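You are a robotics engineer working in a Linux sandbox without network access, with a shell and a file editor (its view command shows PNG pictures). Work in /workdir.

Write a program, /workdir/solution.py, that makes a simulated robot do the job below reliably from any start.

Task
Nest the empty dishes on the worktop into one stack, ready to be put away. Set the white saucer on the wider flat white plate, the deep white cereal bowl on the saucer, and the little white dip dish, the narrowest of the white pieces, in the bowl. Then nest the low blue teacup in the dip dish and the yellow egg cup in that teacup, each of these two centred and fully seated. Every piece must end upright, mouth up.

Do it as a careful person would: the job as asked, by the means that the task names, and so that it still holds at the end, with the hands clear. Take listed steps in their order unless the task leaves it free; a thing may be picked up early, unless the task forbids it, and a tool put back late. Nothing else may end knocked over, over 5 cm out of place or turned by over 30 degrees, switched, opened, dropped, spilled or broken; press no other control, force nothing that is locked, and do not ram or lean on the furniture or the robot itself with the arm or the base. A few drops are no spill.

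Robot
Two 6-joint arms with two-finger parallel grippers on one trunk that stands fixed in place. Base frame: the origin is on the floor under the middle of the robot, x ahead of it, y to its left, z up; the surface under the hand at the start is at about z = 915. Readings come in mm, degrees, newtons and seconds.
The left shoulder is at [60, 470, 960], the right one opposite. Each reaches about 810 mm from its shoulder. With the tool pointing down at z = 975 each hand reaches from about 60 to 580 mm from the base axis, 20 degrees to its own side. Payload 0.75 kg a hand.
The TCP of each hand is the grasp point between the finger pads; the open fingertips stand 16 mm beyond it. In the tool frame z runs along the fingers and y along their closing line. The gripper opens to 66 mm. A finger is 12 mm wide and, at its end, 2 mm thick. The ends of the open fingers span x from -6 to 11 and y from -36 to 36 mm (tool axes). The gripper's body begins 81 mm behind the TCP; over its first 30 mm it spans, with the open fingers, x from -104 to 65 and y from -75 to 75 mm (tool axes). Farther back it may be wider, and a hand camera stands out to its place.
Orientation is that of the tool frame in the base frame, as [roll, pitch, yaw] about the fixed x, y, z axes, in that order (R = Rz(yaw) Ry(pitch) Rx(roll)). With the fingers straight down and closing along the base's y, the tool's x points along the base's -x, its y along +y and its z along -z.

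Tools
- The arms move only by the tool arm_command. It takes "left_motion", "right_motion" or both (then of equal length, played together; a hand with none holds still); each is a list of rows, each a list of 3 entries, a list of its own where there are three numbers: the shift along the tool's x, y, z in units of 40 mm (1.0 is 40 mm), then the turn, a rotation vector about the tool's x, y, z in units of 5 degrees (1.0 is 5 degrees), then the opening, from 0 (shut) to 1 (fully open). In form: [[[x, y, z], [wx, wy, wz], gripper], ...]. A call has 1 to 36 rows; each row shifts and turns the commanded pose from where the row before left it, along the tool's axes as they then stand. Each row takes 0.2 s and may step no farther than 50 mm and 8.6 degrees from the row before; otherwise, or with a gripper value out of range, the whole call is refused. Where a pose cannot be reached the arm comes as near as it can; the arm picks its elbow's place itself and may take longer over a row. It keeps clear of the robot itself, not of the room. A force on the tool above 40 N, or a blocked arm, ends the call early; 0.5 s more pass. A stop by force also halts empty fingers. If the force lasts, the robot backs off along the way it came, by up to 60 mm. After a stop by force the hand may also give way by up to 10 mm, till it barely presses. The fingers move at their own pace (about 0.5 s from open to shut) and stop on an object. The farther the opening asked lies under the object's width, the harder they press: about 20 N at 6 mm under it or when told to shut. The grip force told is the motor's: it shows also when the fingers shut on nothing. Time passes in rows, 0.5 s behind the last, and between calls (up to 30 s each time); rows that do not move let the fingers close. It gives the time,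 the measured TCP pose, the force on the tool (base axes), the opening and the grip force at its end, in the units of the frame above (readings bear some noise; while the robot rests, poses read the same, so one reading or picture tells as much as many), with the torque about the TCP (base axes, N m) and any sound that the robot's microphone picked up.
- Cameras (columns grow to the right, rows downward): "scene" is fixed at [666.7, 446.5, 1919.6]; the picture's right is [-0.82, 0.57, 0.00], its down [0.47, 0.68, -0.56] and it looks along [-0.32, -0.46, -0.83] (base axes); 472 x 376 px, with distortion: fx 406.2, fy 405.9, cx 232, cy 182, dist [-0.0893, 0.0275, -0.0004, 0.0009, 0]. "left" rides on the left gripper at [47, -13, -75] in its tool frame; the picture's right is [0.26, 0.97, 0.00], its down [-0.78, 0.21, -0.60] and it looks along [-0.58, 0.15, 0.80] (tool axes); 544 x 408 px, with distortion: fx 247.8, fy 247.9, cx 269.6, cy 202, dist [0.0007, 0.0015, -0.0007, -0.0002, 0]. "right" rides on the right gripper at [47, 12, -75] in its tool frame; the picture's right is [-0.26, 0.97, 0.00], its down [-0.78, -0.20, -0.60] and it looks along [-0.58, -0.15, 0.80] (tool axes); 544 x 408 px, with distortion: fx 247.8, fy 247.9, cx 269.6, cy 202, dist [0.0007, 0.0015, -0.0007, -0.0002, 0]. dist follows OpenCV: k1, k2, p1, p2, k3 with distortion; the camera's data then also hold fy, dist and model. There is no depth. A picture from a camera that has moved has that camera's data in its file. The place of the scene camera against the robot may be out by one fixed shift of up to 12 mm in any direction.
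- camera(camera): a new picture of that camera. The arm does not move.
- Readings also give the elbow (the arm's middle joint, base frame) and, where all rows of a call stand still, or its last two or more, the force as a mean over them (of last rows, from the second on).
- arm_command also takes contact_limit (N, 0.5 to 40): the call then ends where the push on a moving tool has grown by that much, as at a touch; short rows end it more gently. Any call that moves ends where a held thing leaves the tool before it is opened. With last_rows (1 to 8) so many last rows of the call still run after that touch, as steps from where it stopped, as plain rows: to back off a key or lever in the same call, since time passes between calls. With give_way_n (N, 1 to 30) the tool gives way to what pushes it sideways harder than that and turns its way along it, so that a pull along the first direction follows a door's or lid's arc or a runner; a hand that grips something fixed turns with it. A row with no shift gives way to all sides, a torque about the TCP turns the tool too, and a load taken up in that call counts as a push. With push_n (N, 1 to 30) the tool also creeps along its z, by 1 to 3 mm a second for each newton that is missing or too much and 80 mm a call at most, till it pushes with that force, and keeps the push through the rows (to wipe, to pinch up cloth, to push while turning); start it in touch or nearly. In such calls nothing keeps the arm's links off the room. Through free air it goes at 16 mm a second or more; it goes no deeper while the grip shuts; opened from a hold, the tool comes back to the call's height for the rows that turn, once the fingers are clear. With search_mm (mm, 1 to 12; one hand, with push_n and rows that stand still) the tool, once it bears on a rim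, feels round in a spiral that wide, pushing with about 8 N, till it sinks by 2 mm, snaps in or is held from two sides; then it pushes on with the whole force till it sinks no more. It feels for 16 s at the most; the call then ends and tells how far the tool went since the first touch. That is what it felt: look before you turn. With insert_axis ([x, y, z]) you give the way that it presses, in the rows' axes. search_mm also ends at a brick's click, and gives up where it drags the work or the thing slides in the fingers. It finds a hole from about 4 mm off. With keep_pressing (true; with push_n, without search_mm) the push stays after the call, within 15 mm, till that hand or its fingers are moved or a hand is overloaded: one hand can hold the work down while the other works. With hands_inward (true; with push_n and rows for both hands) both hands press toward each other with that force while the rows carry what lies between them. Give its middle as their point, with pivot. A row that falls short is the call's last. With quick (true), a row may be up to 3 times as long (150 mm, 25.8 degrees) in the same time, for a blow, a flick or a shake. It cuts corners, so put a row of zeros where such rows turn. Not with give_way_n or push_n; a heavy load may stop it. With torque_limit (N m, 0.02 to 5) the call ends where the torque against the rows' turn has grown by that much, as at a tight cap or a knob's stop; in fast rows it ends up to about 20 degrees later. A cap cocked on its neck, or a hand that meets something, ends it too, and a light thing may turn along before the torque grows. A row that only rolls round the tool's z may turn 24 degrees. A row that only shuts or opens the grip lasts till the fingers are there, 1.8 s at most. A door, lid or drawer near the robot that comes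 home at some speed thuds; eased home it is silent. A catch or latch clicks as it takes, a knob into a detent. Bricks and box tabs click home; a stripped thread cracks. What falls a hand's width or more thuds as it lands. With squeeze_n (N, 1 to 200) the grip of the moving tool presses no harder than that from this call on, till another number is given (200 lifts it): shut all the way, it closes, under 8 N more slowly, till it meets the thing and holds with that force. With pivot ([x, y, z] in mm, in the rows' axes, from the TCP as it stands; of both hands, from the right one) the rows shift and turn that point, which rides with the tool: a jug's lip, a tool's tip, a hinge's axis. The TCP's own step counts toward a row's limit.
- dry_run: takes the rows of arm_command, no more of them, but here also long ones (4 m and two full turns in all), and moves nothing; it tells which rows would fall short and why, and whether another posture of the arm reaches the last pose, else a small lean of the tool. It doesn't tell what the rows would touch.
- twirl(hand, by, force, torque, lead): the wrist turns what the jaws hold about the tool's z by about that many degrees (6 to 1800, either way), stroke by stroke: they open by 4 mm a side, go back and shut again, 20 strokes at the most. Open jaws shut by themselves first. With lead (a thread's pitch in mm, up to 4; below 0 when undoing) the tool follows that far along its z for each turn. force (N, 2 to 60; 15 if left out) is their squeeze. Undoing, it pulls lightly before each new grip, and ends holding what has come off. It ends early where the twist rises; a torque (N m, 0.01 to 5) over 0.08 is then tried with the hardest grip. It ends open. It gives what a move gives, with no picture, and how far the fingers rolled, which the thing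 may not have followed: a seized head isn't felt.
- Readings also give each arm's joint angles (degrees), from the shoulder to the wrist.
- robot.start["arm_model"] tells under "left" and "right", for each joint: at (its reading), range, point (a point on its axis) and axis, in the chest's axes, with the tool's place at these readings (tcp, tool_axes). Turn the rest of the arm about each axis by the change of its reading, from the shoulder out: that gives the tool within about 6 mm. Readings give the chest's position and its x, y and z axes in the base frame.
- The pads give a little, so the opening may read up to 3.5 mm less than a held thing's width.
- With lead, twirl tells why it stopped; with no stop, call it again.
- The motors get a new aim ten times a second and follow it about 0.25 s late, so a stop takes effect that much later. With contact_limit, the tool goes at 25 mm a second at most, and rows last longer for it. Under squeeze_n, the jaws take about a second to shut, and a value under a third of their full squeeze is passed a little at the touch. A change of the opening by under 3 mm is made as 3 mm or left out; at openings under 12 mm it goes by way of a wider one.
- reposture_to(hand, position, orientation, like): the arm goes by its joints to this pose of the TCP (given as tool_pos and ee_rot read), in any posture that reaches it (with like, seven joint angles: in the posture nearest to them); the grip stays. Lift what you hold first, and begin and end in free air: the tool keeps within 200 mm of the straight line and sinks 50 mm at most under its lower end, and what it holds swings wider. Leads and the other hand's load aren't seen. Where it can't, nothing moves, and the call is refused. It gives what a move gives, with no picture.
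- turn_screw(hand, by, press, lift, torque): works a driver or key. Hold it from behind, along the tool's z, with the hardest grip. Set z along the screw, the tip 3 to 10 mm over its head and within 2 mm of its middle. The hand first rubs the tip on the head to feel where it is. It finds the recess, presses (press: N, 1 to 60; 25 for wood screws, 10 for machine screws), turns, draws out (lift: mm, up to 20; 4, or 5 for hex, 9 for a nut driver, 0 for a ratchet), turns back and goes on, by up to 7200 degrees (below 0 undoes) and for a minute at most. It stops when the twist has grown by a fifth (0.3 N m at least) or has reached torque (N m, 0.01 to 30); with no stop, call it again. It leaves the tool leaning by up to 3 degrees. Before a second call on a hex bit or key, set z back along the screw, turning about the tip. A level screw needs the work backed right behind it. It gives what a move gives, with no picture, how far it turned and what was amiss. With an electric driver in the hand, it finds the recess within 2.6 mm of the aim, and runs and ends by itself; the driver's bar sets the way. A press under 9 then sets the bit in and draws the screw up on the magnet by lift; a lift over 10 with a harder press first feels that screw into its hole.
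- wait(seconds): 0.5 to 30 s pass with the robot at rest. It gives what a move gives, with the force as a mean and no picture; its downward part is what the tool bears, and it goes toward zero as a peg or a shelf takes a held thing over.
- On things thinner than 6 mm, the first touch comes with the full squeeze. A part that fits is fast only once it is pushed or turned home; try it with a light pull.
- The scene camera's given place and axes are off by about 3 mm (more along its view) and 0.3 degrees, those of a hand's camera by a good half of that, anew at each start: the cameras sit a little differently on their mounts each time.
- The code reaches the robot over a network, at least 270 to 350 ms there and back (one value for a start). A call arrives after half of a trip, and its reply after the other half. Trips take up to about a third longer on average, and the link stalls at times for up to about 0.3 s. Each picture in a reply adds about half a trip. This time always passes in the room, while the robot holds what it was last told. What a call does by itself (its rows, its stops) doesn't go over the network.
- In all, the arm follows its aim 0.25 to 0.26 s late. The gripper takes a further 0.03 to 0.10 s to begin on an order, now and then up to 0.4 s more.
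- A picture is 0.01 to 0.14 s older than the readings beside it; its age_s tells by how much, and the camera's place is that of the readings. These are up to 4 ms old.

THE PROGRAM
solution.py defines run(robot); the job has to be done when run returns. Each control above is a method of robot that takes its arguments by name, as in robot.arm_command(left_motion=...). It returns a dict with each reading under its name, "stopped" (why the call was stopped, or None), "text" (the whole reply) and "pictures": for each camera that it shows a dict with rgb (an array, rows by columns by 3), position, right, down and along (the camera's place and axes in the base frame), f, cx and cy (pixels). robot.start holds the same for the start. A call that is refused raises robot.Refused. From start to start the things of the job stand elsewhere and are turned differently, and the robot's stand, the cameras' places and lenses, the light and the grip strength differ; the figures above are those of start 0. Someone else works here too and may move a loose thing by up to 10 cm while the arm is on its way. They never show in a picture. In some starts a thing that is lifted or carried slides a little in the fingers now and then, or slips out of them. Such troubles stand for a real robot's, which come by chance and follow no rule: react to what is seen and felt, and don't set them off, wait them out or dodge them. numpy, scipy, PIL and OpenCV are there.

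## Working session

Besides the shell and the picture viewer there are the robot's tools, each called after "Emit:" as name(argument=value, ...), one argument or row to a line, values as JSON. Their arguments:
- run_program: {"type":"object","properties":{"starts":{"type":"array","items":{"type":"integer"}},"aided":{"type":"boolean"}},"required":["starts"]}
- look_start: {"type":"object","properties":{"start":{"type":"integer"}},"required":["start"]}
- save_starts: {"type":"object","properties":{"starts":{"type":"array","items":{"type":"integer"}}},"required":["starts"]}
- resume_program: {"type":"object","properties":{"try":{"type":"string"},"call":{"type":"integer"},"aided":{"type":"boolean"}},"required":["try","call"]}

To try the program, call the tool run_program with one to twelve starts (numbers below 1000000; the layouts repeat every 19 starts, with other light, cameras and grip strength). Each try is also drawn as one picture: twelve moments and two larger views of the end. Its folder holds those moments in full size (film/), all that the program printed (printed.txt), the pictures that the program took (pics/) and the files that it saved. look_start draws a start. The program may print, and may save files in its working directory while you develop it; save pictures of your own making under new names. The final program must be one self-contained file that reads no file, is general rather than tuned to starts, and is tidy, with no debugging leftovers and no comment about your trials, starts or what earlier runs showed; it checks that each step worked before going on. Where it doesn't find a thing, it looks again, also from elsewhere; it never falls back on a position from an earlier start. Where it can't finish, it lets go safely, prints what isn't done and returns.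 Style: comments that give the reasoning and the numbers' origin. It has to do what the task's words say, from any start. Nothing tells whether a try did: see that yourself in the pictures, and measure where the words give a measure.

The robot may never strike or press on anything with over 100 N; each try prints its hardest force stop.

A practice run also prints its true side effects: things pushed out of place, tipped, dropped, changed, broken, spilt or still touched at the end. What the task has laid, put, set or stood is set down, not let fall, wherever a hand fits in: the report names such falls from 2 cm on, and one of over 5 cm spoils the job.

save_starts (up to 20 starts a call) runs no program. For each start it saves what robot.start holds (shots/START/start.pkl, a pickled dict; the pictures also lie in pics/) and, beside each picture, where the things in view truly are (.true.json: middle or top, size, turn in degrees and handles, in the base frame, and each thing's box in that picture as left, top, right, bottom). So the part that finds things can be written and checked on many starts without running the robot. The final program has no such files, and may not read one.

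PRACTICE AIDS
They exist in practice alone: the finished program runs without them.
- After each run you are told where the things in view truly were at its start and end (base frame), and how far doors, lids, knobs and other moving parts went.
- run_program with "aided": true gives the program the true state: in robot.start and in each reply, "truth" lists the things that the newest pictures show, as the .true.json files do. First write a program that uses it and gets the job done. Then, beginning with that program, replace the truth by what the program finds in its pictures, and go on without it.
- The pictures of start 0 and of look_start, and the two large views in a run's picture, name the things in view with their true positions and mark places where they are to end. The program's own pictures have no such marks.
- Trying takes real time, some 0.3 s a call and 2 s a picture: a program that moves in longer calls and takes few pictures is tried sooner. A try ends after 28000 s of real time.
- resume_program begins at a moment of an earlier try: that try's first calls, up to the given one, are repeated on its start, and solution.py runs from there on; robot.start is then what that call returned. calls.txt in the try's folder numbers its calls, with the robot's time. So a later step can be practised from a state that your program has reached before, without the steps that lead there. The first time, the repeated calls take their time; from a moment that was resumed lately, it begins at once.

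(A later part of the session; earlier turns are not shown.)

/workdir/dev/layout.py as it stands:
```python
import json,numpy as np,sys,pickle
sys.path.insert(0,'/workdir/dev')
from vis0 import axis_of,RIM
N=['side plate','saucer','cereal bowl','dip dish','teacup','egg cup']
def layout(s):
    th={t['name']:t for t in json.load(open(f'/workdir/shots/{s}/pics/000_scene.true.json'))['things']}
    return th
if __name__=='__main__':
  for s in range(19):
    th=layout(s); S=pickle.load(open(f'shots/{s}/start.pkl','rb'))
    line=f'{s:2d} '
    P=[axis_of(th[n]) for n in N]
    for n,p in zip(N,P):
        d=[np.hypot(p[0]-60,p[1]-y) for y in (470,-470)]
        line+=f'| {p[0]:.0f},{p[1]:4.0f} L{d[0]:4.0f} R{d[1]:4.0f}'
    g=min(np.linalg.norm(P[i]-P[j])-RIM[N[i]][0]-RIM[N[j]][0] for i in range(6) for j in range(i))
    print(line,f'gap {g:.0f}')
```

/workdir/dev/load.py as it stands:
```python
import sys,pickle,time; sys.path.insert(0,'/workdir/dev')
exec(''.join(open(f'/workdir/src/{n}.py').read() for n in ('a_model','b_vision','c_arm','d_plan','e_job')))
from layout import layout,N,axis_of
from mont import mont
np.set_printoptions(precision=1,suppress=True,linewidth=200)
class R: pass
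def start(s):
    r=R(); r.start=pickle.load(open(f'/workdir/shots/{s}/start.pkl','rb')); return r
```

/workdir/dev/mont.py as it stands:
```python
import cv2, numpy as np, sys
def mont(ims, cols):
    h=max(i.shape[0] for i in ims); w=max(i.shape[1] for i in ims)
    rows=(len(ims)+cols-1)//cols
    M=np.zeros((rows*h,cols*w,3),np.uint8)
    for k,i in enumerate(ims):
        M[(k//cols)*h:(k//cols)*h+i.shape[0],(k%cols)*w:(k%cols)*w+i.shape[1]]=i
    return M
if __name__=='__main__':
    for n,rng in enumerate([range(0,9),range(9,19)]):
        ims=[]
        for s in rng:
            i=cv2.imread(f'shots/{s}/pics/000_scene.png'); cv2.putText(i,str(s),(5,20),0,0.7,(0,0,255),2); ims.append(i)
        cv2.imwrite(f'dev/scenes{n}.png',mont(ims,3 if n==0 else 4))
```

```bash
cd /workdir && cat src/e_job.py
```

```text
# ---------------------------------------------------------------- the job

# How far a hand's camera may be from where it is thought to be, against the dishes that it sees or holds.
AFTER_TRAVEL = doubt_of(30, 6, 2.5)
AFTER_STEP = doubt_of(3, 2.5, 1)
UNMOVED = doubt_of(0.5, 0.3, 0.1)
IN_HAND = doubt_of(4, 4, 4)
MOST_STEPS, MOST_SETBACKS, MOST_PLACINGS = 60, 10, 4  # a job without mishaps takes about 20 steps


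def moved_to(dishes, spot):
    return [d.stepped((spot - dishes[0].foot) * FLAT) for d in dishes]


class Job:
    def __init__(self, robot):
        self.robot = robot
        self.arms = [Arm(robot, side) for side in ("left", "right")]
        self.top = Worktop(self.arms)
        self.move = None           # the move in progress
        self.unsure = []           # the shapes that have to be looked at before anything more is carried
        self.placings = Counter()  # how often each shape has been set on the stack

    # ------------------------------------------------------------ moving

    def travel(self, arm, postures):
        """Take a hand and its load through these postures; an idle arm gets out of the way first."""
        self.park(other for other in self.arms if other is not arm)
        arm.follow(self.top.clear_way(arm, postures))

    def park(self, arms):
        for arm in arms:
            if not arm.load and abs(arm.posture - arm.rest).max() > 8:
                arm.follow(self.top.clear_way(arm, [arm.rest]))

    # ------------------------------------------------------------ finding

    def look(self, arm, dishes, halves, earlier=None, doubt=AFTER_TRAVEL, scale=1.0, least=0.7, close=False):
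        """Find dishes that stand together in a new hand picture, searching ever wider; None if they are not in it."""
        view = arm.picture(doubt, scale)
        for half in halves:
            # A cup that is far from where it was may well have tipped over.
            found = best_of(locate(view, way, half) for way in (ways_to_lie(dishes) if half > 100 else [dishes]))
            if earlier:
                found = found.joined(earlier)
            if found.sure(least, close) and self.top.has_room_for(found.as_from(view)):
                return found.shifted(arm.learn(found))
        return None

    def examine(self, dishes, arms, distance, earlier=None, halves=(40, 140), tries=1, least=0.7):
        """Go and look at dishes where they are thought to be, with the handiest of these arms."""
        tried = [earlier.views[-1].eye] if earlier else []
        for _ in range(tries):
            options = [(*self.top.vantage(arm, dishes, distance, tried), arm) for arm in arms]
            _, posture, arm = min(options, key=lambda option: option[0])
            if posture is None:
                break
            self.travel(arm, [posture])
            found = self.look(arm, dishes, halves, earlier, least=least)
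            if found:
                return found
            tried.append(arm.eye)
            distance *= 1.15
        return None

    def second_side(self, found, arms, distance):
        """Add a picture of a dish in or over the stack: one alone cannot well tell too high from too near."""
        self.top.record(found.dishes[:-1])
        dishes = [*self.top.seated(IN_STACK), replace(found.dishes[-1], doubt=ASKEW)]
        return self.examine(dishes, arms, distance, found, (25,), tries=2, least=0.65)

    def scene(self):
        self.park(self.arms)
        return View(self.robot.camera(camera="scene")["pictures"]["scene"])

    def whole_scene(self):
        """The scene without the arms, which are dark: the brighter of two pictures with them in different places."""
        picture = self.scene().picture
        for arm in self.arms:  # turned inward, over the robot's own stand
            arm.follow(self.top.clear_way(arm, [arm.rest - [70 * np.sign(arm.shoulder[1]), 0, 0, 0, 0, 0]]))
        other = self.robot.camera(camera="scene")["pictures"]["scene"]
        return View({**picture, "rgb": np.maximum(picture["rgb"], other["rgb"])})

    def guesses(self, view, ways):
        """The places on the whole top where the scene camera may show a group in one of these ways, likeliest first."""
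        fits = [Sighting([view.shifted(-shift)], dishes).fitted(3) for dishes in (moved_to(way, MIDDLE) for way in ways)
                for shift in view.search(dishes, HALF_DEPTH, HALF_WIDTH, count=6)]
        fits.sort(key=lambda fit: -sum(d.evidence for d in fit.dishes))
        guesses = []
        for guess in (fit.as_from(view) for fit in fits):
            if self.top.has_room_for(guess) and all(length(guess[0].foot - better[0].foot) > 100 for better in guesses):
                guesses.append(guess)
        return guesses

    def survey(self):
        """Guess where all the dishes are, to have each looked at before anything is carried among them."""
        view, chosen = self.whole_scene(), {}
        guesses = [dish for shape in ORDER for dish, in self.guesses(view, [[Dish(shape, MIDDLE)]])]
        for dish in sorted(guesses, key=lambda guess: -guess.evidence):
            if not dish.overlaps(chosen.values(), 0.9):
                chosen.setdefault(dish.shape, dish)
        # The surest go first: seen from one side only, one white dish can pass for another that is still missing.
        self.unsure = [*chosen, *(shape for shape in ORDER if shape not in chosen)]
        for shape in ORDER:
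            self.top.record([replace(chosen.get(shape, Dish(shape, MIDDLE)), doubt=ROUGH)])

    def glance(self):
        """Check by the scene camera that nobody has shifted a dish, and follow any that has been."""
        view = self.scene()
        for shape in (PLATE, *self.top.loose):
            group = self.top.group(shape, IN_STACK)
            if group[0].shape is shape:
                here = locate(view, group, 30)
                if here.dishes[0].seen > 0.5 and here.rating < 0.6:
                    near = locate(view, group, 140)
                    there = near.as_from(view)
                    if near.rating > max(0.7, here.rating + 0.25) and self.top.has_room_for(there):
                        self.top.record(there)
                        if length(there[0].foot - group[0].foot) > 45:  # more than the cameras can disagree by
                            self.unsure.append(shape)
        return view

    def search(self, dishes):
        """Find dishes afresh: by the scene camera's guesses, then by going over the top with the hands."""
        for guess in self.guesses(self.whole_scene(), ways_to_lie(dishes))[:4]:
            found = self.examine(guess, self.arms, 300)
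            if found:
                return found
        for spot in sorted(MIDDLE + grid(100, 750, 240) - [40, 0, 0], key=lambda spot: spot[1]):
            found = self.examine(moved_to(dishes, spot), self.arms, 400, halves=(260,))
            if found:
                return found
        raise Lost(f"the {dishes[-1].shape.name} is nowhere to be seen")

    def find(self, shape):
        """Look closely for a dish where it may be, failing that everywhere; if it sits well, it joins the stack."""
        top, groups = self.top, self.top.whereabouts(shape)
        found = next(filter(None, (self.examine(group, self.arms, 280, tries=2) for group in groups)), None)
        if not found and shape is PLATE and len(top.stack) > 1:  # it cannot have gone far, so it is no longer whole
            dish = top.stack.pop()
            top.loose[dish.shape] = replace(dish, doubt=ROUGH)
            return self.unsure.append(dish.shape)
        found = found or self.search(next(group for group in groups if group[0].shape is shape))
        nested = found.dishes[0].shape is not shape
        if nested:
            found = self.second_side(found, self.arms, 230) or found
        top.record(found.dishes)
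        top.places.append(found.dishes[0])
        if shape.handle:
            top.handle = found.views[-1].handle_bearing(found.dishes[-1])
        if nested and shape is top.next:
            # Each further try may shift the others, so a dish that has been set down twice gets more leeway.
            if top.fault(top.loose[shape], top.stack[-1]) < (1 if self.placings[shape] < 2 else 1.5):
                top.stack.append(top.loose.pop(shape))
            else:
                print(f"The {shape.name} does not sit well.")

    # ------------------------------------------------------------ handling

    def face(self, arm, shape, half, **how):
        """Look at the dish before the fingers; returns it as it stands against the hand."""
        found = self.look(arm, self.top.group(shape, IN_STACK), (half,), close=True, **how)
        if not found:
            self.unsure.append(shape)
            raise Setback(f"the {shape.name} is not where it was")
        self.top.record(found.dishes)
        return found.dishes[-1].moved(arm.pose @ arm.mount @ inv(found.views[-1].pose))

    def tip_back(self, cup):
        """Tip a teacup that lies back onto its foot, with the shut fingers."""
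        arm, R = self.top.fingertip_for(cup)
        self.travel(arm, [arm.joints(arm.eased(stroke(cup, R)[0] @ frame(np.eye(3), [0, 0, -OVERVIEW])))])
        cup = self.face(arm, cup.shape, 25, least=0.58)
        start, end = stroke(cup, R)
        self.unsure.append(cup.shape)
        arm.opening = 0
        try:
            arm.reach(shifted(start, UP * 35), within=4, tries=2)
            arm.reach(start, within=3, tries=3)
            arm.reach(end, within=6, tries=1, step=3)
            self.top.record([cup.at_rest(UP).stepped((end - start)[:3, 3] / 2)])
            arm.reach(shifted(end, UP * STANDOFF), within=10, tries=2, step=5)
        finally:
            arm.opening = FULL_OPENING

    def pick(self, move):
        """Pinch the dish, guided by the hand's own camera, and lift it."""
        hold, bearing, top = move.hold, move.bearings[0], self.top
        arm, shape = hold.arm, hold.shape
        self.travel(arm, [arm.joints(hold.facing(top.loose[shape], bearing, OVERVIEW))])
        dish = self.face(arm, shape, 25, least=0.58)
        arm.reach(hold.facing(dish, bearing, STANDOFF), within=4, tries=2)
        dish = self.face(arm, shape, 8, doubt=AFTER_STEP, scale=0.6, least=0.55)
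        arm.opening = shape.grip.approach
        arm.reach(hold.on(dish, bearing, 34), within=2)
        arm.reach(hold.on(dish, bearing, 8), within=2, tries=1)
        arm.reach(hold.on(dish, bearing), within=1.2, tries=4)
        if arm.reach(hold.on(dish, bearing), within=3, tries=3) > 5:  # a stretched arm sticks and slips by that much
            raise Setback(f"the fingers do not get down on the {shape.name}")
        arm.open_to(0)
        if arm.width < shape.grip.least:
            raise Setback(f"the fingers have missed the {shape.name}")
        arm.load = hold.load
        del top.loose[shape]
        arm.reach(shifted(arm.pose, UP * (move.way[0].lowest - dish.lowest)), within=6, tries=2, step=5)
        if self.has_slid(arm):
            raise Setback(f"the {shape.name} has slid in the fingers")

    def has_slid(self, arm):
        """Whether the hand's own camera shows the load too low to clear the others, rather than as it was gripped."""
        def seen(down, tilt):
            found = locate(view, [load.stepped(-down * UP).moved(turned_about(tips, hinge * tilt))], 16)
            return found.dishes[0].moved(view.pose @ inv(found.views[-1].pose))

        view, load, tips = arm.picture(IN_HAND, 0.5), arm.load.moved(arm.pose), apply(arm.pose, TIPS)
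        hinge = unit(np.cross(UP, load.middle - tips))
        # The fingers reach at most 22 mm under a rim; held by less, a dish also swings down.
        gripped, slid = seen(0, 0), [seen(down, tilt) for down, tilt in product((10, 20), (0, 8, 16))]
        return any(dish.match > gripped.match + 0.25 and load.lowest - dish.lowest > HEADROOM - 10 for dish in slid)

    def poised(self, hold, bearing, seat, height=0):
        """The tool pose that has the load, as it sits in the fingers, this high over its seat."""
        def levelled(pose, part=np.eye(3)):
            return turned_about(apply(pose, TIPS), part @ swing(hold.arm.load.moved(pose).axis, seat.axis)) @ pose

        pose = hold.on(seat, bearing)
        outward = about(UP, bearing) @ X_AXIS
        # A dish that hangs is levelled only sideways, since the fingers have no room to lean any further.
        pose = levelled(pose, np.outer(outward, outward)) if hold.shape.grip.sag else levelled(pose)
        # The saucer turns level about the fingertips as it is set down; the others tip down when let go.
        ending = hold.arm.load.moved(levelled(pose) if hold.shape is SAUCER else pose)
        lowest = hold.arm.load.moved(pose).lowest if height else ending.lowest
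        return shifted(pose, (seat.foot - ending.foot) * FLAT + UP * (seat.lowest + height - lowest))

    def let_go(self, hold, bearing, dish):
        """Open the fingers and draw them out along the dish's wall, which ends the move."""
        arm, grip = hold.arm, hold.shape.grip
        arm.load, self.top.loose[hold.shape] = None, dish
        arm.open_to(max(grip.release, arm.opening), 2)
        distance = STANDOFF + grip.drag * self.top.on_stack(dish)
        way_out = (hold.on(dish, bearing, distance) - hold.on(dish, bearing))[:3, 3]
        arm.reach(shifted(arm.pose, way_out), within=10, tries=2, step=5)
        arm.opening, self.move = FULL_OPENING, None
        self.unsure.append(hold.shape)

    def set_down(self, hold, bearing, goal):
        """Set the load down by the readings alone, 2 mm low so that it does not fall."""
        hold.arm.reach(self.poised(hold, bearing, goal, 10), within=2, tries=3)
        hold.arm.reach(self.poised(hold, bearing, goal.stepped(-2 * UP)), within=2, tries=1, step=3)
        self.let_go(hold, bearing, replace(goal, doubt=ASKEW))

    def adopt(self, arm, found):
        """Take over the load's tilt as the watching hand saw it; returns by how much the two hands differ."""
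        self.top.record(found.dishes[:-1])
        pose, seen = arm.pose, found.dishes[-1]
        load = arm.load.moved(pose)
        load = load.moved(turned_about(apply(pose, TIPS), swing(load.axis, seen.axis)))
        arm.load = load.moved(inv(pose))
        return load.top - seen.top

    def size_up(self, load, watcher):
        """Measure a load against the stack from two sides, failing that from one."""
        def first_side():
            dishes = [*self.top.seated(IN_STACK), replace(load, doubt=CARRIED)]
            return self.examine(dishes, [watcher], 320, halves=(40,), tries=3, least=0.65)

        found = first_side()
        found = found and (self.second_side(found, [watcher], 320) or first_side())
        if not found:
            raise Setback(f"the {load.shape.name} does not show over the stack")
        return found

    def watch(self, load, watcher, vantage):
        """Find a load again from where the watching hand stands; None if too little of it shows."""
        view = watcher.picture(UNMOVED)
        # An arm at rest still creeps by some millimetres, which its readings show.
        view.pose, view.pivot = vantage.pose @ inv(vantage.as_read) @ view.as_read, vantage.pivot
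        # Along the line of sight the readings are trusted more than the picture: to 0.7 mm against 3.
        ray = np.r_[unit(load.top - vantage.eye), 0, 0]
        clear = load.lowest > max(d.top[2] for d in self.top.stack)  # in full view, it can be looked for more widely
        for doubt in (doubt_of(3, 3, 2) - 8.5 * np.outer(ray, ray), CARRIED)[:1 + clear]:
            found = locate(view, [*self.top.seated(IN_STACK), replace(load, doubt=doubt)], 0)
            if found.sure(0.65) and found.dishes[-1].plain:
                # Further off than the readings err on so short a way, it has slid: one picture cannot tell where to.
                return self.size_up(load, watcher) if length(found.dishes[-1].top - load.top) > 5.5 else found
        return None

    def nest(self, hold, bearing):
        """Lower the load into the stack, step by step under the other hand's eye."""
        arm, shape, top = hold.arm, hold.shape, self.top
        watcher, = (other for other in self.arms if other is not arm)
        found = self.size_up(arm.load.moved(arm.pose), watcher)
        offset, vantage = self.adopt(arm, found), found.views[-1]
        rim = max(d.top[2] for d in top.stack) - top.seat.foot[2]
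        for level in sorted({rim + 8, min(rim + 8, 28), 6}, reverse=True):
            for _ in range(3 if level > 6 else 1):  # low down, the load would only chase what it pushes aside
                arm.reach(self.poised(hold, bearing, top.seat.stepped(offset), level), within=1.2, tries=3, step=6)
                found = self.watch(arm.load.moved(arm.pose).stepped(-offset), watcher, vantage)
                if found:  # where the stack or the hand hides the load, the readings serve for the short way left
                    offset, vantage = self.adopt(arm, found), found.views[-1]
                if length((self.poised(hold, bearing, top.seat.stepped(offset), level) - arm.pose)[:2, 3]) < 1.8:
                    break
        arm.reach(self.poised(hold, bearing, top.seat.stepped(offset)), within=2, tries=1 + (shape is SAUCER), step=3)
        self.placings[shape] += 1
        self.let_go(hold, bearing, replace(top.seat, doubt=ASKEW))

    def carry(self, shape):
        """Take a loose dish to the stack, or else to a bare spot on the way there."""
        if self.placings[shape] >= MOST_PLACINGS:
            raise Lost(f"the {shape.name} will not sit")
        top, view = self.top, self.glance()
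        if self.unsure:
            return
        dish = top.loose[shape]
        move = top.best_move(dish, view)
        if shape is TEACUP and dish.lying and (not move or move.cost > 2 * HANDLING):  # its mouth is turned away
            return self.tip_back(dish)
        if not move:
            raise Lost(f"no arm can bring the {shape.name} to the stack")
        self.move = move
        self.pick(move)
        self.glance()
        if PLATE in self.unsure:
            raise Setback("the stack has been shifted")
        self.travel(move.hold.arm, move.postures)
        if shape.handle:
            top.handle += move.bearings[-1] - move.bearings[0]
        if move.goal:
            self.set_down(move.hold, move.bearings[-1], move.goal)
        else:
            self.nest(move.hold, move.bearings[-1])

    def abandon(self, move):
        """End a move that has gone wrong: put the dish back if it is still held, and draw the hand out."""
        hold, top = move.hold, self.top
        arm = hold.arm
        top.failed[hold] += 1
        if arm.stopped and not arm.load:
            top.blocked.append(hold)
        reply = self.robot.wait(seconds=0.5)
        for each in self.arms:
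            each.read(reply)
            each.command = None  # a stop drops the commanded poses
        if not arm.load:
            return self.let_go(hold, move.bearings[0], replace(top.loose[hold.shape], doubt=ROUGH))
        load = arm.load.moved(arm.pose)
        passed = length(move.postures - arm.posture).argmin()
        if arm.holding:
            arm.reach(shifted(arm.pose, UP * max(move.way[passed].lowest - load.lowest, 0)), within=8, tries=2, step=5)
            self.travel(arm, move.postures[passed::-1])
            self.set_down(hold, move.bearings[0], move.origin)
            self.unsure.append(PLATE)
        else:
            below = np.r_[load.middle[:2], min(load.lowest, top.seat.foot[2])]
            self.let_go(hold, move.bearings[passed], Dish(hold.shape, below, doubt=ROUGH))

    def step(self):
        """Do what comes next: clear up a mishap, look at what is in doubt, add a dish.  False when all is done."""
        top = self.top
        if not top.stack:
            self.survey()
        elif self.move:
            self.abandon(self.move)
        elif self.unsure:
            shape = self.unsure[0]
            if shape is PLATE or shape in top.loose:
                self.find(shape)
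            self.unsure = [other for other in self.unsure if other is not shape]
        elif top.next:
            self.carry(top.next)
        else:
            self.park(self.arms)
            return False
        return True

    def work(self):
        setbacks = 0
        for _ in range(MOST_STEPS):
            try:
                if not self.step():
                    return
            except Setback as setback:
                print("Setback:", setback)
                setbacks += 1
                if setbacks == MOST_SETBACKS:
                    break
        raise Lost("too much has gone wrong")

    def give_up(self):
        """Put back what is held and take the hands away, as far as the arms will go."""
        for _ in range(3):
            with suppress(Setback, self.robot.Refused):
                if self.move:
                    self.abandon(self.move)
                self.park(self.arms)
                return


def run(robot):
    job = Job(robot)
    try:
        job.work()
    except (Lost, robot.Refused) as reason:
        job.give_up()
        print(f"Stopped: {reason}.")
    stack = job.top.stack
    missing = [shape.name for shape in ORDER[len(stack):]]
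    # A dish that has been pushed too far to be measured shows in that the one under it no longer fits the pictures.
    askew = [dish.shape.name for under, dish in zip(stack, stack[1:])
             if job.top.fault(dish, under) > 1.5 or under.match < 0.45]
    print("Not in the stack: " + ", ".join(missing) if missing else "All six dishes are nested.")
    if askew:
        print("Pushed off centre on the way:", ", ".join(askew))
```

```bash
cd /workdir && tail -32 runs/037_start148/calls.txt | cut -c1-220; echo; tail -32 runs/037_start150/calls.txt | cut -c1-220; ls runs/037_start148/pics | tail -16; ls runs/037_start150/pics | tail -16
```

```text
180 413.8 s camera
181 416.8 s arm_command
182 418.0 s arm_command
183 418.4 s camera
184 420.8 s arm_command
185 421.8 s arm_command
186 422.9 s arm_command
187 423.3 s camera
188 424.7 s arm_command
189 425.8 s arm_command
190 426.9 s arm_command
191 427.3 s camera
192 428.8 s arm_command
193 429.9 s arm_command
194 431.0 s arm_command
195 431.4 s camera
196 433.6 s arm_command
197 434.7 s arm_command
198 435.8 s arm_command
199 436.3 s camera
200 437.9 s arm_command
201 440.0 s arm_command
202 441.7 s arm_command
203 444.6 s arm_command
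204 448.9 s arm_command
205 454.6 s arm_command
206 455.1 s camera
207 459.8 s arm_command
208 464.0 s arm_command
209 464.4 s camera
210 470.1 s arm_command
211 470.5 s camera

94 226.9 s arm_command
95 228.6 s arm_command
96 229.7 s arm_command
97 231.0 s arm_command
98 233.0 s arm_command
99 233.3 s camera
100 234.3 s camera
101 242.8 s arm_command
102 246.8 s arm_command
103 250.3 s arm_command
104 250.7 s camera
105 257.1 s arm_command
106 257.4 s camera
107 260.4 s arm_command
108 261.5 s arm_command
109 262.5 s arm_command
110 262.8 s camera
111 264.5 s arm_command
112 265.6 s arm_command
113 265.9 s camera
114 267.5 s arm_command
115 268.7 s arm_command
116 269.8 s arm_command
117 272.7 s arm_command
118 280.0 s arm_command
119 285.9 s arm_command
120 286.2 s camera
121 290.2 s arm_command
122 295.5 s arm_command
123 295.8 s camera
124 302.3 s arm_command
125 302.7 s camera
217_right.json
217_right.png
221_right.json
221_right.png
225_right.json
225_right.png
229_right.json
229_right.png
233_right.json
233_right.png
241_left.json
241_left.png
245_right.json
245_right.png
247_scene.json
247_scene.png
125_scene.json
125_scene.png
130_left.json
130_left.png
132_left.json
132_left.png
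137_left.json
137_left.png
140_left.json
140_left.png
148_left.json
148_left.png
152_right.json
152_right.png
154_scene.json
154_scene.png
```

View /workdir/runs/037_start148/film.png

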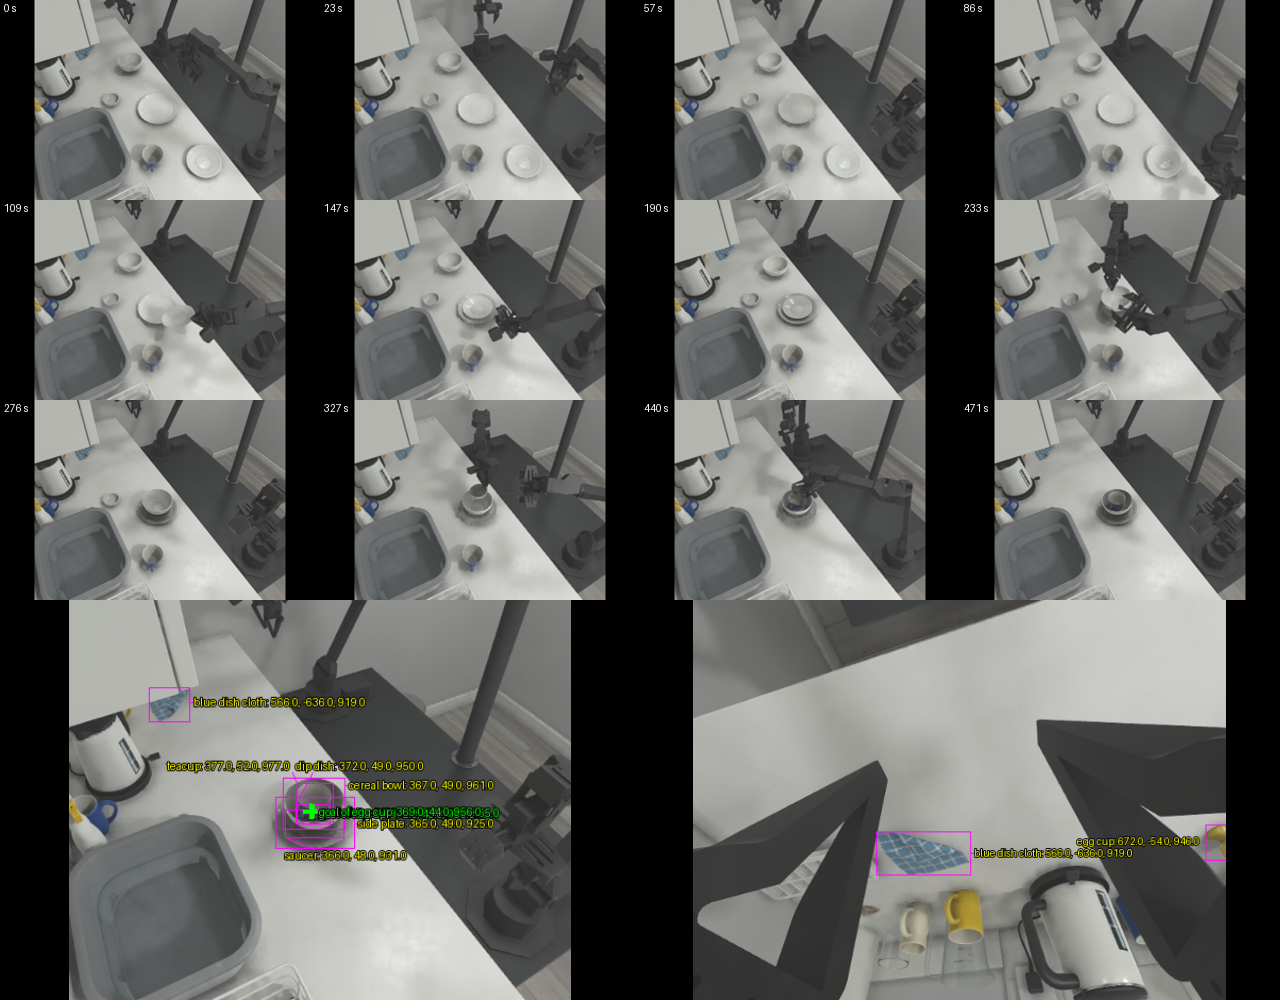

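View /workdir/runs/037_start150/film.png

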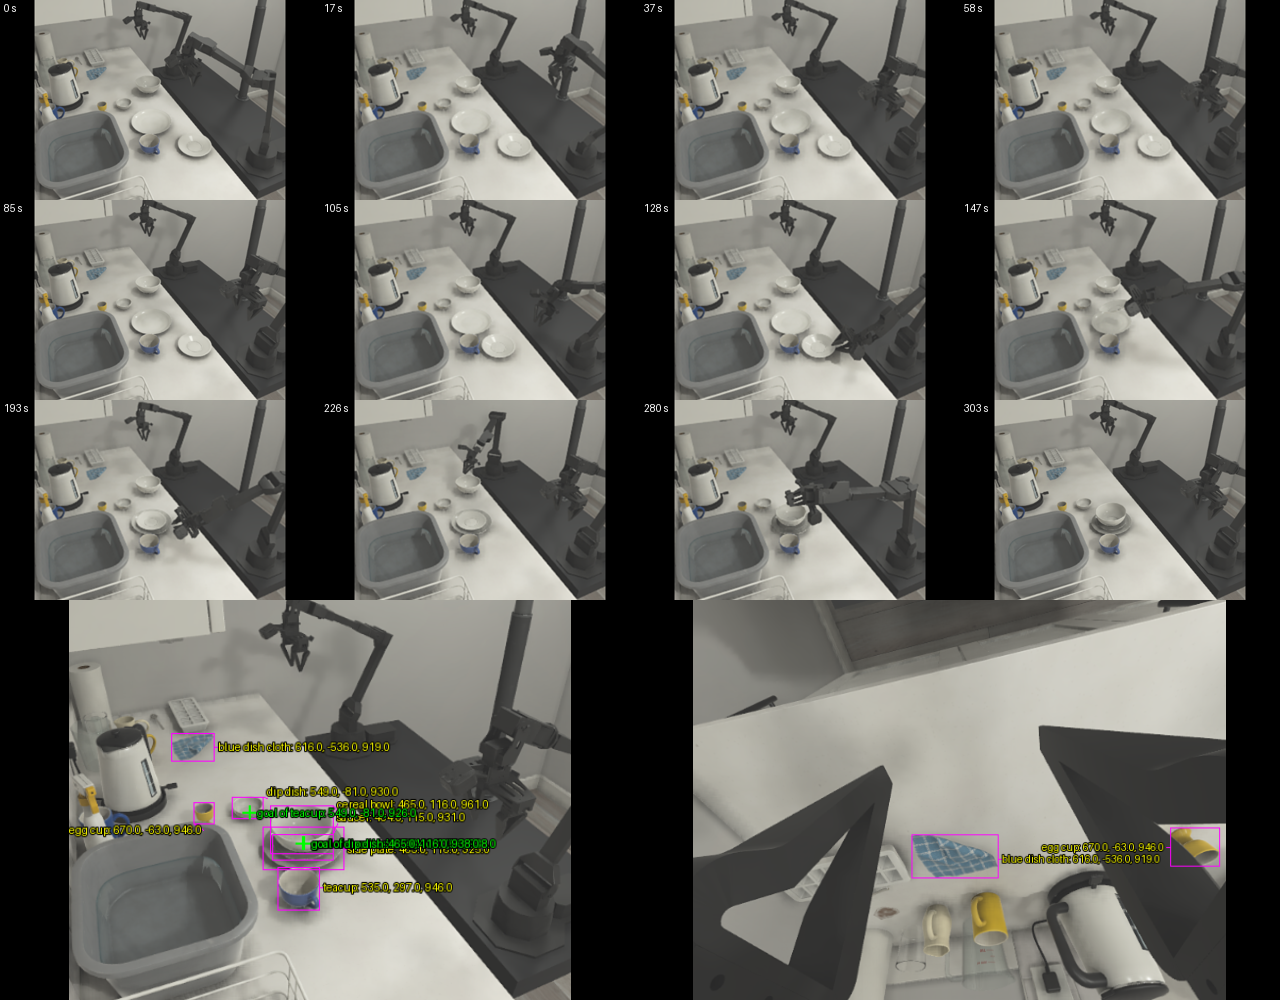

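```bash
cd /workdir && cat dev/tplan.py; echo ------; cat dev/replay.py; echo -----; cat dev/build.sh; echo ----; cat dev/ed.py; nproc
```

```text
from load import *
for s in map(int,sys.argv[1:]) if len(sys.argv)>1 else range(19):
    r=start(s); job=Job(r); top=job.top; th=layout(s); t0=time.time()
    for sh,n in zip(ORDER,N):
        top.places.append(Dish(sh,np.r_[axis_of(th[n])[:2],TABLE])); top.record(top.places[-1:])
    top.handle=th['teacup']['yaw']; view=View(r.start['pictures']['scene']); line=f'{s:2d}'
    for sh in ORDER[1:]:
        d=top.plan(top.loose[sh]); m=top.best_move(top.loose[sh],view)
        if not m: line+=' NONE'; break
        if m.goal:
            line+=f' ({m.hold.arm.side[0]}{m.hold.pitch} {m.cost:.1f} d{d and round(d.cost)} {m.goal.foot[0]:.0f},{m.goal.foot[1]:.0f} r{min(length(top.loose[sh].foot-a.shoulder) for a in top.arms):.0f})'; top.record([m.goal]); m=top.plan(top.loose[sh])
        line+=f' |{m.hold.arm.side[0]}{m.hold.pitch} {m.cost:.1f}'
        top.loose.pop(sh); top.stack.append(top.seat)
    print(line,f'{time.time()-t0:.0f}s',flush=True)
------
from load import *
def unpack(d): return Dish({s.name:s for s in ORDER}[d['name']],d['foot'],d['axis'],d['doubt'],d['match'],d['seen'])
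NAME={'plate':'side plate','bowl':'cereal bowl'}
def true_mid(truth,sh):
    t=truth.get(NAME.get(sh.name,sh.name))
    if t is None: return np.full(3,np.nan)
    c=np.array(t['centre'],float)
    if t['name']=='teacup':
        a=np.radians(t['yaw']); c[:2]-=13*np.array([np.cos(a),np.sin(a)])
    return c
class Run:
    def __init__(s,name):
        s.name=name; s.no=int(name.split('start')[1]); s.log,s.P=pickle.load(open(f'/workdir/runs/{name}/log.pkl','rb'))
    def pic(s,n):
        p=dict(s.P[n]); p['rgb']=cv2.imdecode(p['rgb'],1); return p
    def view(s,v):
        w=View(s.pic(v['n']),v['scale']); w.pose,w.pivot,w.doubt=v['pose'],v['pivot'],v['doubt']; return w
def draw(found,name):
    view=found.views[-1]; D=found.dishes; im=view.picture['rgb'][:,:,::-1].copy()
    for x in D:
        for u in (view.project(view.edges(x,D,6*view.scale)[0])+.5)/view.scale-.5: cv2.circle(im,tuple(np.rint(u).astype(int).tolist()),1,(0,0,255) if x is D[-1] else (0,160,0),-1)
    cv2.imwrite(name,im)
-----
#!/bin/bash
# build.sh [devblock...]
cd /workdir
cat src/a_model.py src/b_vision.py src/c_arm.py src/d_plan.py src/e_job.py "$@" > solution.py
python3 -m py_compile solution.py && wc -l solution.py
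----
def sub(f,a,b,n=1):
    f='/workdir/src/'+{'A':'a_model','B':'b_vision','C':'c_arm','D':'d_plan','E':'e_job'}[f]+'.py'
    s=open(f).read(); assert s.count(a)==n,(f,a,s.count(a)); open(f,'w').write(s.replace(a,b))
2
```

```bash
cd /workdir && cat src/c_arm.py; grep -n "def bare" -A28 src/b_vision.py
```

```text
# ---------------------------------------------------------------- the arms

UPPER_ARM, FOREARM, HAND = 305.9, 300.0, 200.0  # between the axes in arm_model
CRANK = 11.31    # the upper arm leans this far forward when the shoulder reads zero
# The joints' friction reads as a force of 11.5 N over the sine of half the elbow's bend.  With the wrist
# this far from the shoulder, that is 37 N; a straighter arm would be stopped at 40 N in free air.
LONGEST = 576.0
FULL_OPENING = 66.0
TIPS = np.array([0, 0, 16.0])                            # the fingertips in the tool frame
FLANGE = np.array([[0, 0, 1], [0, 1, 0], [-1, 0, 0.0]])  # tool axes when all wrist joints read zero
DOWNWARD = np.diag([-1.0, 1, -1])                        # tool axes with the fingers straight down
# The joints' ranges in arm_model, less a margin, and short of the stretched elbow and of the straight
# wrist, where the arm loses a freedom.  Work is planned well inside, to leave room for corrections.
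END_STOPS = np.array([[-170, -100, 41, -170, 8, -170], [170, 67, 175, 170, 124, 170]])
PLANNED = np.array([[-140, -90, 47, -140, 14, -158], [140, 62, 162, 140, 120, 158]])
# A joint moves only once its command leads it by about this much, and gravity adds to the lead.
# Both are taken from commands against readings, the friction a quarter short so as not to overshoot.
FRICTION = np.array([0.1, 0.1, 0.5, 0.1, 0.25, 0.1])
FRICTION_BY_REACH = np.array([0, 0.002, 0, 0, 0, 0])  # the shoulder's grows with its load: per mm out to the wrist
SAG = np.array([[-1, -3, -2.5, -2, -2, -2], [1, 1, 1.5, 2, 2, 2]])
OFFSETS = np.diag([1.5, 1.5, 1.5, 2.5, 1.5, 2.5]) ** 2  # covariance of the joints' errors: the told 2 to 6 degrees
LASTING = 0.96  # the share of those errors that is left from one look to the next, as posture and load change
# Spheres (x, y, z, radius) in the tool frame.  A finger, as measured in the other hand's pictures,
# with y from its inner face; then from the given spans the rail, the camera, the motor and the wrist.
FINGER = np.array([(0, 1, 13, 3), (0, 4, 0, 7), (7, 9, -20, 9), (-7, 9, -20, 9), (13, 13, -45, 13), (-13, 13, -45, 13)])
BODY = np.array([(0, y, -96, 17) for y in (-60, -30, 0, 30, 60)]
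                + [(48, 0, -85, 18), (-45, 0, -115, 25), (-78, 0, -112, 28), (0, 0, -135, 35), (0, 0, -195, 42)])


def strain(postures):
    """How awkward postures are: zero when easy, infinite outside the planned ranges."""
    margins = np.minimum(postures - PLANNED[0], PLANNED[1] - postures) / [20, 15, 20, 40, 20, 30]
    return np.where((margins < 0).any(-1), np.inf, (np.maximum(1 - margins, 0) ** 2).sum(-1))


def subdivided(postures, step):
    """The way through these postures, with no joint turning by more than a step at a time."""
    parts = [np.linspace(a, b, int(abs(b - a).max() / step) + 2)[1:] for a, b in zip(postures, postures[1:])]
    return np.vstack([postures[0], *parts])


def carried(poses, spheres):
    """Spheres of the tool frame, in the base frame at each of these poses."""
    centres = spheres[:, :3] @ poses[..., :3, :3].swapaxes(-1, -2) + poses[..., None, :3, 3]
    return np.concatenate([centres, np.broadcast_to(spheres[:, 3:], (*centres.shape[:-1], 1))], -1)


def apart(spheres, others):
    """The least distance of each set of spheres from these others."""
    return (length(spheres[..., None, :3] - others[:, :3]) - spheres[..., 3:] - others[:, 3]).min((-1, -2))


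class Arm:
    """One arm.  Its methods deal in true postures and poses, as far as the hand's camera has shown them."""

    def __init__(self, robot, side):
        self.robot, self.side = robot, side
        self.read(robot.start)
        self.shoulder = np.add(robot.start["chest position"], robot.start["arm_model"][side]["point"][1])
        self.rest = self.joints(frame(DOWNWARD, self.shoulder + [190, 0, 215]))  # high over the top's edge
        self.mount = inv(self.reading) @ View(robot.start["pictures"][side]).pose
        self.offsets = np.zeros(6)  # of the true joint angles from their readings
        self.doubt = OFFSETS
        self.command = None         # the posture that the next row starts from, where that is known
        self.play = np.zeros(6)     # the part of each joint's lead that friction takes
        self.opening = FULL_OPENING
        self.load = None            # the held dish, in the tool frame
        self.stopped = False        # whether the robot has cut the last motion short

    def read(self, reply):
        self.width, self.angles = reply[self.side + "_grip_width"], reply[self.side + "_joint angles"]
        R = Rotation.from_euler("xyz", reply[self.side + "_ee_rot"], degrees=True).as_matrix()
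        self.reading = frame(R, reply[self.side + "_tool_pos"])

    @property
    def holding(self):
        return self.load is not None and self.width >= self.load.shape.grip.least

    @property
    def posture(self):
        return self.joints(self.reading) + self.offsets

    @property
    def pose(self):
        return self.tool(self.posture)

    @property
    def eye(self):
        return (self.pose @ self.mount)[:3, 3]

    def chain(self, postures):
        """Where elbow and wrist are in these postures, and the tool's poses."""
        q = np.moveaxis(postures, -1, 0)
        R = about(UP, q[0])
        elbow = self.shoulder + R @ about(Y_AXIS, q[1] + CRANK) @ UP * UPPER_ARM
        R = R @ about(Y_AXIS, q[1] + q[2] - 90)
        wrist = elbow + R @ X_AXIS * FOREARM
        R = R @ about(X_AXIS, q[3]) @ about(Y_AXIS, q[4]) @ about(X_AXIS, q[5]) @ FLANGE
        return elbow, wrist, frame(R, wrist + R @ UP * HAND)

    def tool(self, postures):
        return self.chain(postures)[2]

    def joints(self, poses):
        """The elbow-up postures that put the tool at these poses, or stretch the arm toward them."""
        way = poses[..., :3, 3] - HAND * poses[..., :3, 2] - self.shoulder
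        span = np.clip(length(way), 60, UPPER_ARM + FOREARM - 1)
        at_shoulder, at_elbow = np.degrees(np.arccos([
            (UPPER_ARM ** 2 + span ** 2 - FOREARM ** 2) / (2 * UPPER_ARM * span),
            (UPPER_ARM ** 2 + FOREARM ** 2 - span ** 2) / (2 * UPPER_ARM * FOREARM)]))
        yaw = heading(way)
        shoulder = np.degrees(np.arccos(unit(way)[..., 2])) - at_shoulder - CRANK
        elbow = 180 - at_elbow + CRANK
        W = about(Y_AXIS, 90 - shoulder - elbow) @ about(UP, -yaw) @ poses[..., :3, :3] @ FLANGE.T
        wrist = (np.arctan2(W[..., 1, 0], -W[..., 2, 0]), np.arccos(np.clip(W[..., 0, 0], -1, 1)),
                 np.arctan2(W[..., 0, 1], W[..., 0, 2]))
        return np.stack([yaw, shoulder, elbow, *np.degrees(wrist)], -1)

    def eased(self, poses, most=15):
        """These poses, with the hand leant toward the shoulder by up to so many degrees where they are out of reach."""
        way, fingers = poses[..., :3, 3] - self.shoulder, poses[..., :3, 2]
        span = length(way)
        cosines = (span ** 2 + HAND ** 2 - LONGEST ** 2) / (2 * HAND * span), (unit(way) * fingers).sum(-1)
        allowed, angle = np.degrees(np.arccos(np.clip(cosines, -1, 1)))
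        lean = unit(np.cross(fingers, way)) * np.clip(angle - allowed, 0, most)[..., None]
        return frame(turn(lean) @ poses[..., :3, :3], poses[..., :3, 3])

    def nudged(self, postures, shifts):
        """The postures that shift the tool like this, as far as the joints allow."""
        change = wrap(self.joints(self.eased(shifted(self.tool(postures), shifts))) - postures)
        return np.clip(postures + change, *(END_STOPS + [[2], [-2]]))

    def spheres(self, postures, opening=FULL_OPENING, load=None):
        """The load, the fingers, the gripper's body and the arm in these postures, as spheres."""
        elbow, wrist, poses = self.chain(postures)
        finger = FINGER + [0, opening / 2, 0, 0]
        hand = np.vstack([*([load.skin()] if load else []), finger, finger * [1, -1, 1, 1], BODY])
        links = np.stack([(self.shoulder + elbow) / 2, *np.linspace(elbow, wrist, 5)[:-1]], -2)
        return np.concatenate([carried(poses, hand), np.insert(links, 3, 45, -1)], -2)

    def pin(self):
        """Rows are steps, so the pose that they start from has to be set outright whenever it is not known."""
        if self.command is None:
            self.command, self.play = self.joints(self.reading), np.zeros(6)
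            rotation = Rotation.from_matrix(self.reading[:3, :3]).as_euler("xyz", degrees=True)
            self.robot.reposture_to(hand=self.side, position=self.reading[:3, 3].tolist(),
                                    orientation=rotation.tolist(), like=self.angles)
            self.read(self.robot.wait(seconds=0.5))  # till the joints have sagged

    def send(self, commands=()):
        """Command these postures, a row or more to each; with none, only the fingers move."""
        self.pin()
        postures = subdivided([self.command, *(commands if len(commands) else [self.command])], 4)
        poses = self.tool(postures)
        rows = []
        for step in inv(poses[:-1]) @ poses[1:]:
            shift, twist = step[:3, 3], turn_vector(step)
            count = int(max(length(shift) / 45, length(twist) / 8)) + 1
            for i in range(count):
                rows.append([(shift @ turn(twist * i / count) / count / 40).tolist(), (twist / count / 5).tolist(),
                             self.opening / FULL_OPENING])
        self.command = None
        for first in range(0, len(rows), 36):
            reply = self.robot.arm_command(**{self.side + "_motion": rows[first:first + 36]})
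            self.read(reply)
            self.stopped = bool(reply["stopped"])
            short = [key for key in reply if key.startswith(self.side + " hand")]
            if self.stopped or (short and len(commands)):
                raise Setback(reply["stopped"] or short[0])
            if self.load and not self.holding:
                raise Setback(f"the {self.load.shape.name} has slipped out")
        self.command = None if short else postures[-1]  # a row that falls short changes it, even one that stands still

    def follow(self, postures):
        """Pass through these postures, leading each joint by what gravity and friction take from it.

        The lead is bounded, so a hand that is held up presses only lightly.
        """
        self.pin()
        sag = np.clip(self.command - self.joints(self.reading) - self.play, *SAG)
        commands = []
        for before, q in zip([self.posture, *postures], postures):
            friction = FRICTION + FRICTION_BY_REACH * length((self.chain(q)[1] - self.shoulder) * FLAT)
            self.play = np.clip(self.play + 6 * (q - before), -friction, friction)
            commands.append(np.clip(q - self.offsets + sag + self.play, *END_STOPS))
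        self.send(commands)

    def open_to(self, opening, steps=1):
        for between in np.linspace(self.opening, opening, steps + 1)[1:]:
            self.opening = float(between)
            self.send()

    def reach(self, goal, within=1.0, tries=5, step=8):
        """Go straight to a pose, adding again and again what the soft joints leave; returns what is left."""
        goal = self.eased(goal)
        for tried in range(tries + 1):
            pose = self.pose
            way, twist = goal[:3, 3] - pose[:3, 3], turn_vector(goal @ inv(pose))
            if max(length(way), length(twist)) < within or tried == tries:
                return length(way)
            shares = np.linspace(0, 1, int(max(length(way) / step, length(twist) / 3)) + 2)[1:, None]
            postures = self.joints(frame(turn(twist * shares) @ pose[:3, :3], pose[:3, 3] + way * shares))
            self.follow(self.posture + wrap(postures - self.posture))

    def picture(self, doubt, scale=1.0):
        """A new picture, placed where the camera is believed to be."""
        view = View(self.robot.camera(camera=self.side)["pictures"][self.side], scale)
        self.reading = view.pose @ inv(self.mount)
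        view.pose, view.pivot, view.doubt = self.pose @ self.mount, self.pose[:3, 3], doubt
        return view

    def learn(self, found):
        """Revise the joints' offsets by this hand's picture of some dishes; a step of a Kalman filter.

        The picture gives height and tilt against the worktop.  Across it the dishes are known only
        roughly; returns the shift that takes them to where this hand finds them.
        """
        def miss(posture, point):
            M = self.tool(posture) @ self.mount @ inv(view.pose)
            return np.r_[apply(M, point) - point, swing(UP, M[:3, 2])[:2]]

        view, spot = found.views[-1], found.dishes[0].foot
        self.offsets, self.doubt = LASTING * self.offsets, OFFSETS + LASTING ** 2 * (self.doubt - OFFSETS)
        posture = self.posture
        now = miss(posture, view.pivot)
        J = np.array([miss(posture + nudge, view.pivot) - now for nudge in np.eye(6)]).T
        # A dish that is far from where it was has been moved, and says nothing about the hand's place.
        noise = found.doubt + doubt_of(10 if length(miss(posture, spot)[:2]) < 35 else 1000, 1, 0.4)
        gain = self.doubt @ J.T @ inv(J @ self.doubt @ J.T + noise)
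        self.offsets, self.doubt = self.offsets - gain @ now, self.doubt - gain @ J @ self.doubt
        return miss(self.posture, spot)[:3] * FLAT


235:    def bare(self, spots, radius, dishes):
236-        """Which spots of the worktop show no edge of anything within this radius, the known dishes aside."""
237-        sharp, broad = (cv2.GaussianBlur(self.channels[WHITE], (0, 0), s) for s in (1, 2))
238-        busy = (abs(sharp - broad) > 3).astype(np.uint8)
239-        for dish in dishes:
240-            hull = cv2.convexHull(self.project(dish.skin()[:, :3]).astype(np.int32))
241-            cv2.polylines(cv2.fillConvexPoly(busy, hull, 0), [hull], True, 0, thickness=16)
242-        patch = grid(radius, radius, 4)
243-        at = self.index(self.project(spots[:, None] + patch[length(patch) < radius]))
244-        return (busy | self.blind)[at].mean(1) < 0.05
245-
246-    def handle_bearing(self, cup):
247-        """Where the cup's handle points: the bearing whose loop is blue, or else hidden behind the cup."""
248-        loop = np.array([[50, 0, 54], [58, 0, 54], [64, 0, 48], [65.5, 0, 40], [61, 0, 30], [52, 0, 23], [44, 0, 19]])
249-        bearings, scores = np.arange(0, 360, 5), []
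250-        for bearing in bearings:
251-            points = apply(cup.pose, loop @ about(UP, bearing).T)
252-            at = self.index(self.project(points))
253-            blue = np.clip(self.channels[BLUE][at] / 4, 0, 1)
254-            scores.append(np.where(self.behind(points, cup) | self.blind[at], 0.4, blue).mean())
255-        return bearings[gaussian_filter1d(scores, 1.5, mode="wrap").argmax()]
256-
257-
258-@dataclass(frozen=True)
259-class Sighting:
260-    """Dishes that stand together, and the pictures that show them.
261-
262-    The dishes are the datum: it is the cameras that are moved to fit, and each dish only within its doubt.
263-    """
```

```bash
cd /workdir/dev && cat load.py && ls ../runs/037_start148/pics | grep png | tr '\n' ' ' && cat ../runs/037_start148/pics/247_scene.json | head -60 | tr -d '\n ' ; echo; cat sheet.py
```

```text
import sys,pickle,time; sys.path.insert(0,'/workdir/dev')
exec(''.join(open(f'/workdir/src/{n}.py').read() for n in ('a_model','b_vision','c_arm','d_plan','e_job')))
from layout import layout,N,axis_of
from mont import mont
np.set_printoptions(precision=1,suppress=True,linewidth=200)
class R: pass
def start(s):
    r=R(); r.start=pickle.load(open(f'/workdir/shots/{s}/start.pkl','rb')); return r
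000_left.png 000_right.png 000_scene.png 008_scene.png 013_scene.png 018_left.png 020_left.png 024_right.png 028_left.png 032_right.png 035_right.png 038_scene.png 041_left.png 043_left.png 051_left.png 052_scene.png 058_right.png 060_right.png 063_right.png 065_right.png 075_left.png 079_right.png 082_scene.png 084_right.png 086_right.png 096_right.png 098_scene.png 100_right.png 102_right.png 109_right.png 110_scene.png 116_left.png 118_left.png 122_left.png 126_left.png 135_left.png 138_right.png 141_scene.png 143_right.png 145_right.png 162_right.png 164_scene.png 167_left.png 170_left.png 173_left.png 175_left.png 179_left.png 183_left.png 191_left.png 195_right.png 197_scene.png 199_left.png 201_left.png 207_left.png 208_scene.png 211_right.png 213_right.png 217_right.png 221_right.png 225_right.png 229_right.png 233_right.png 241_left.png 245_right.png 247_scene.png {"position":[680.8,654.9,1787.1],"right":[-0.8817,0.4719,0.0],"down":[0.3498,0.6535,-0.6713],"along":[-0.3168,-0.5919,-0.7412],"f":399.4,"cx":232.0,"cy":182.0,"fy":399.1,"dist":[-0.0893,0.0275,-0.0004,0.0009,0],"model":"radial","age_s":0.132}
import sys,glob,cv2,os
sys.path.insert(0,'/workdir/dev')
from mont import mont
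# usage: sheet.py cols scale files...
ims=[]
for f in sys.argv[3:]:
    i=cv2.imread(f); i=cv2.resize(i,None,fx=float(sys.argv[2]),fy=float(sys.argv[2]),interpolation=cv2.INTER_AREA); cv2.putText(i,os.path.basename(f)[:-4],(5,15),0,0.5,(0,0,255),1); ims.append(i)
cv2.imwrite('/workdir/dev/v.png',mont(ims,int(sys.argv[1])))
```

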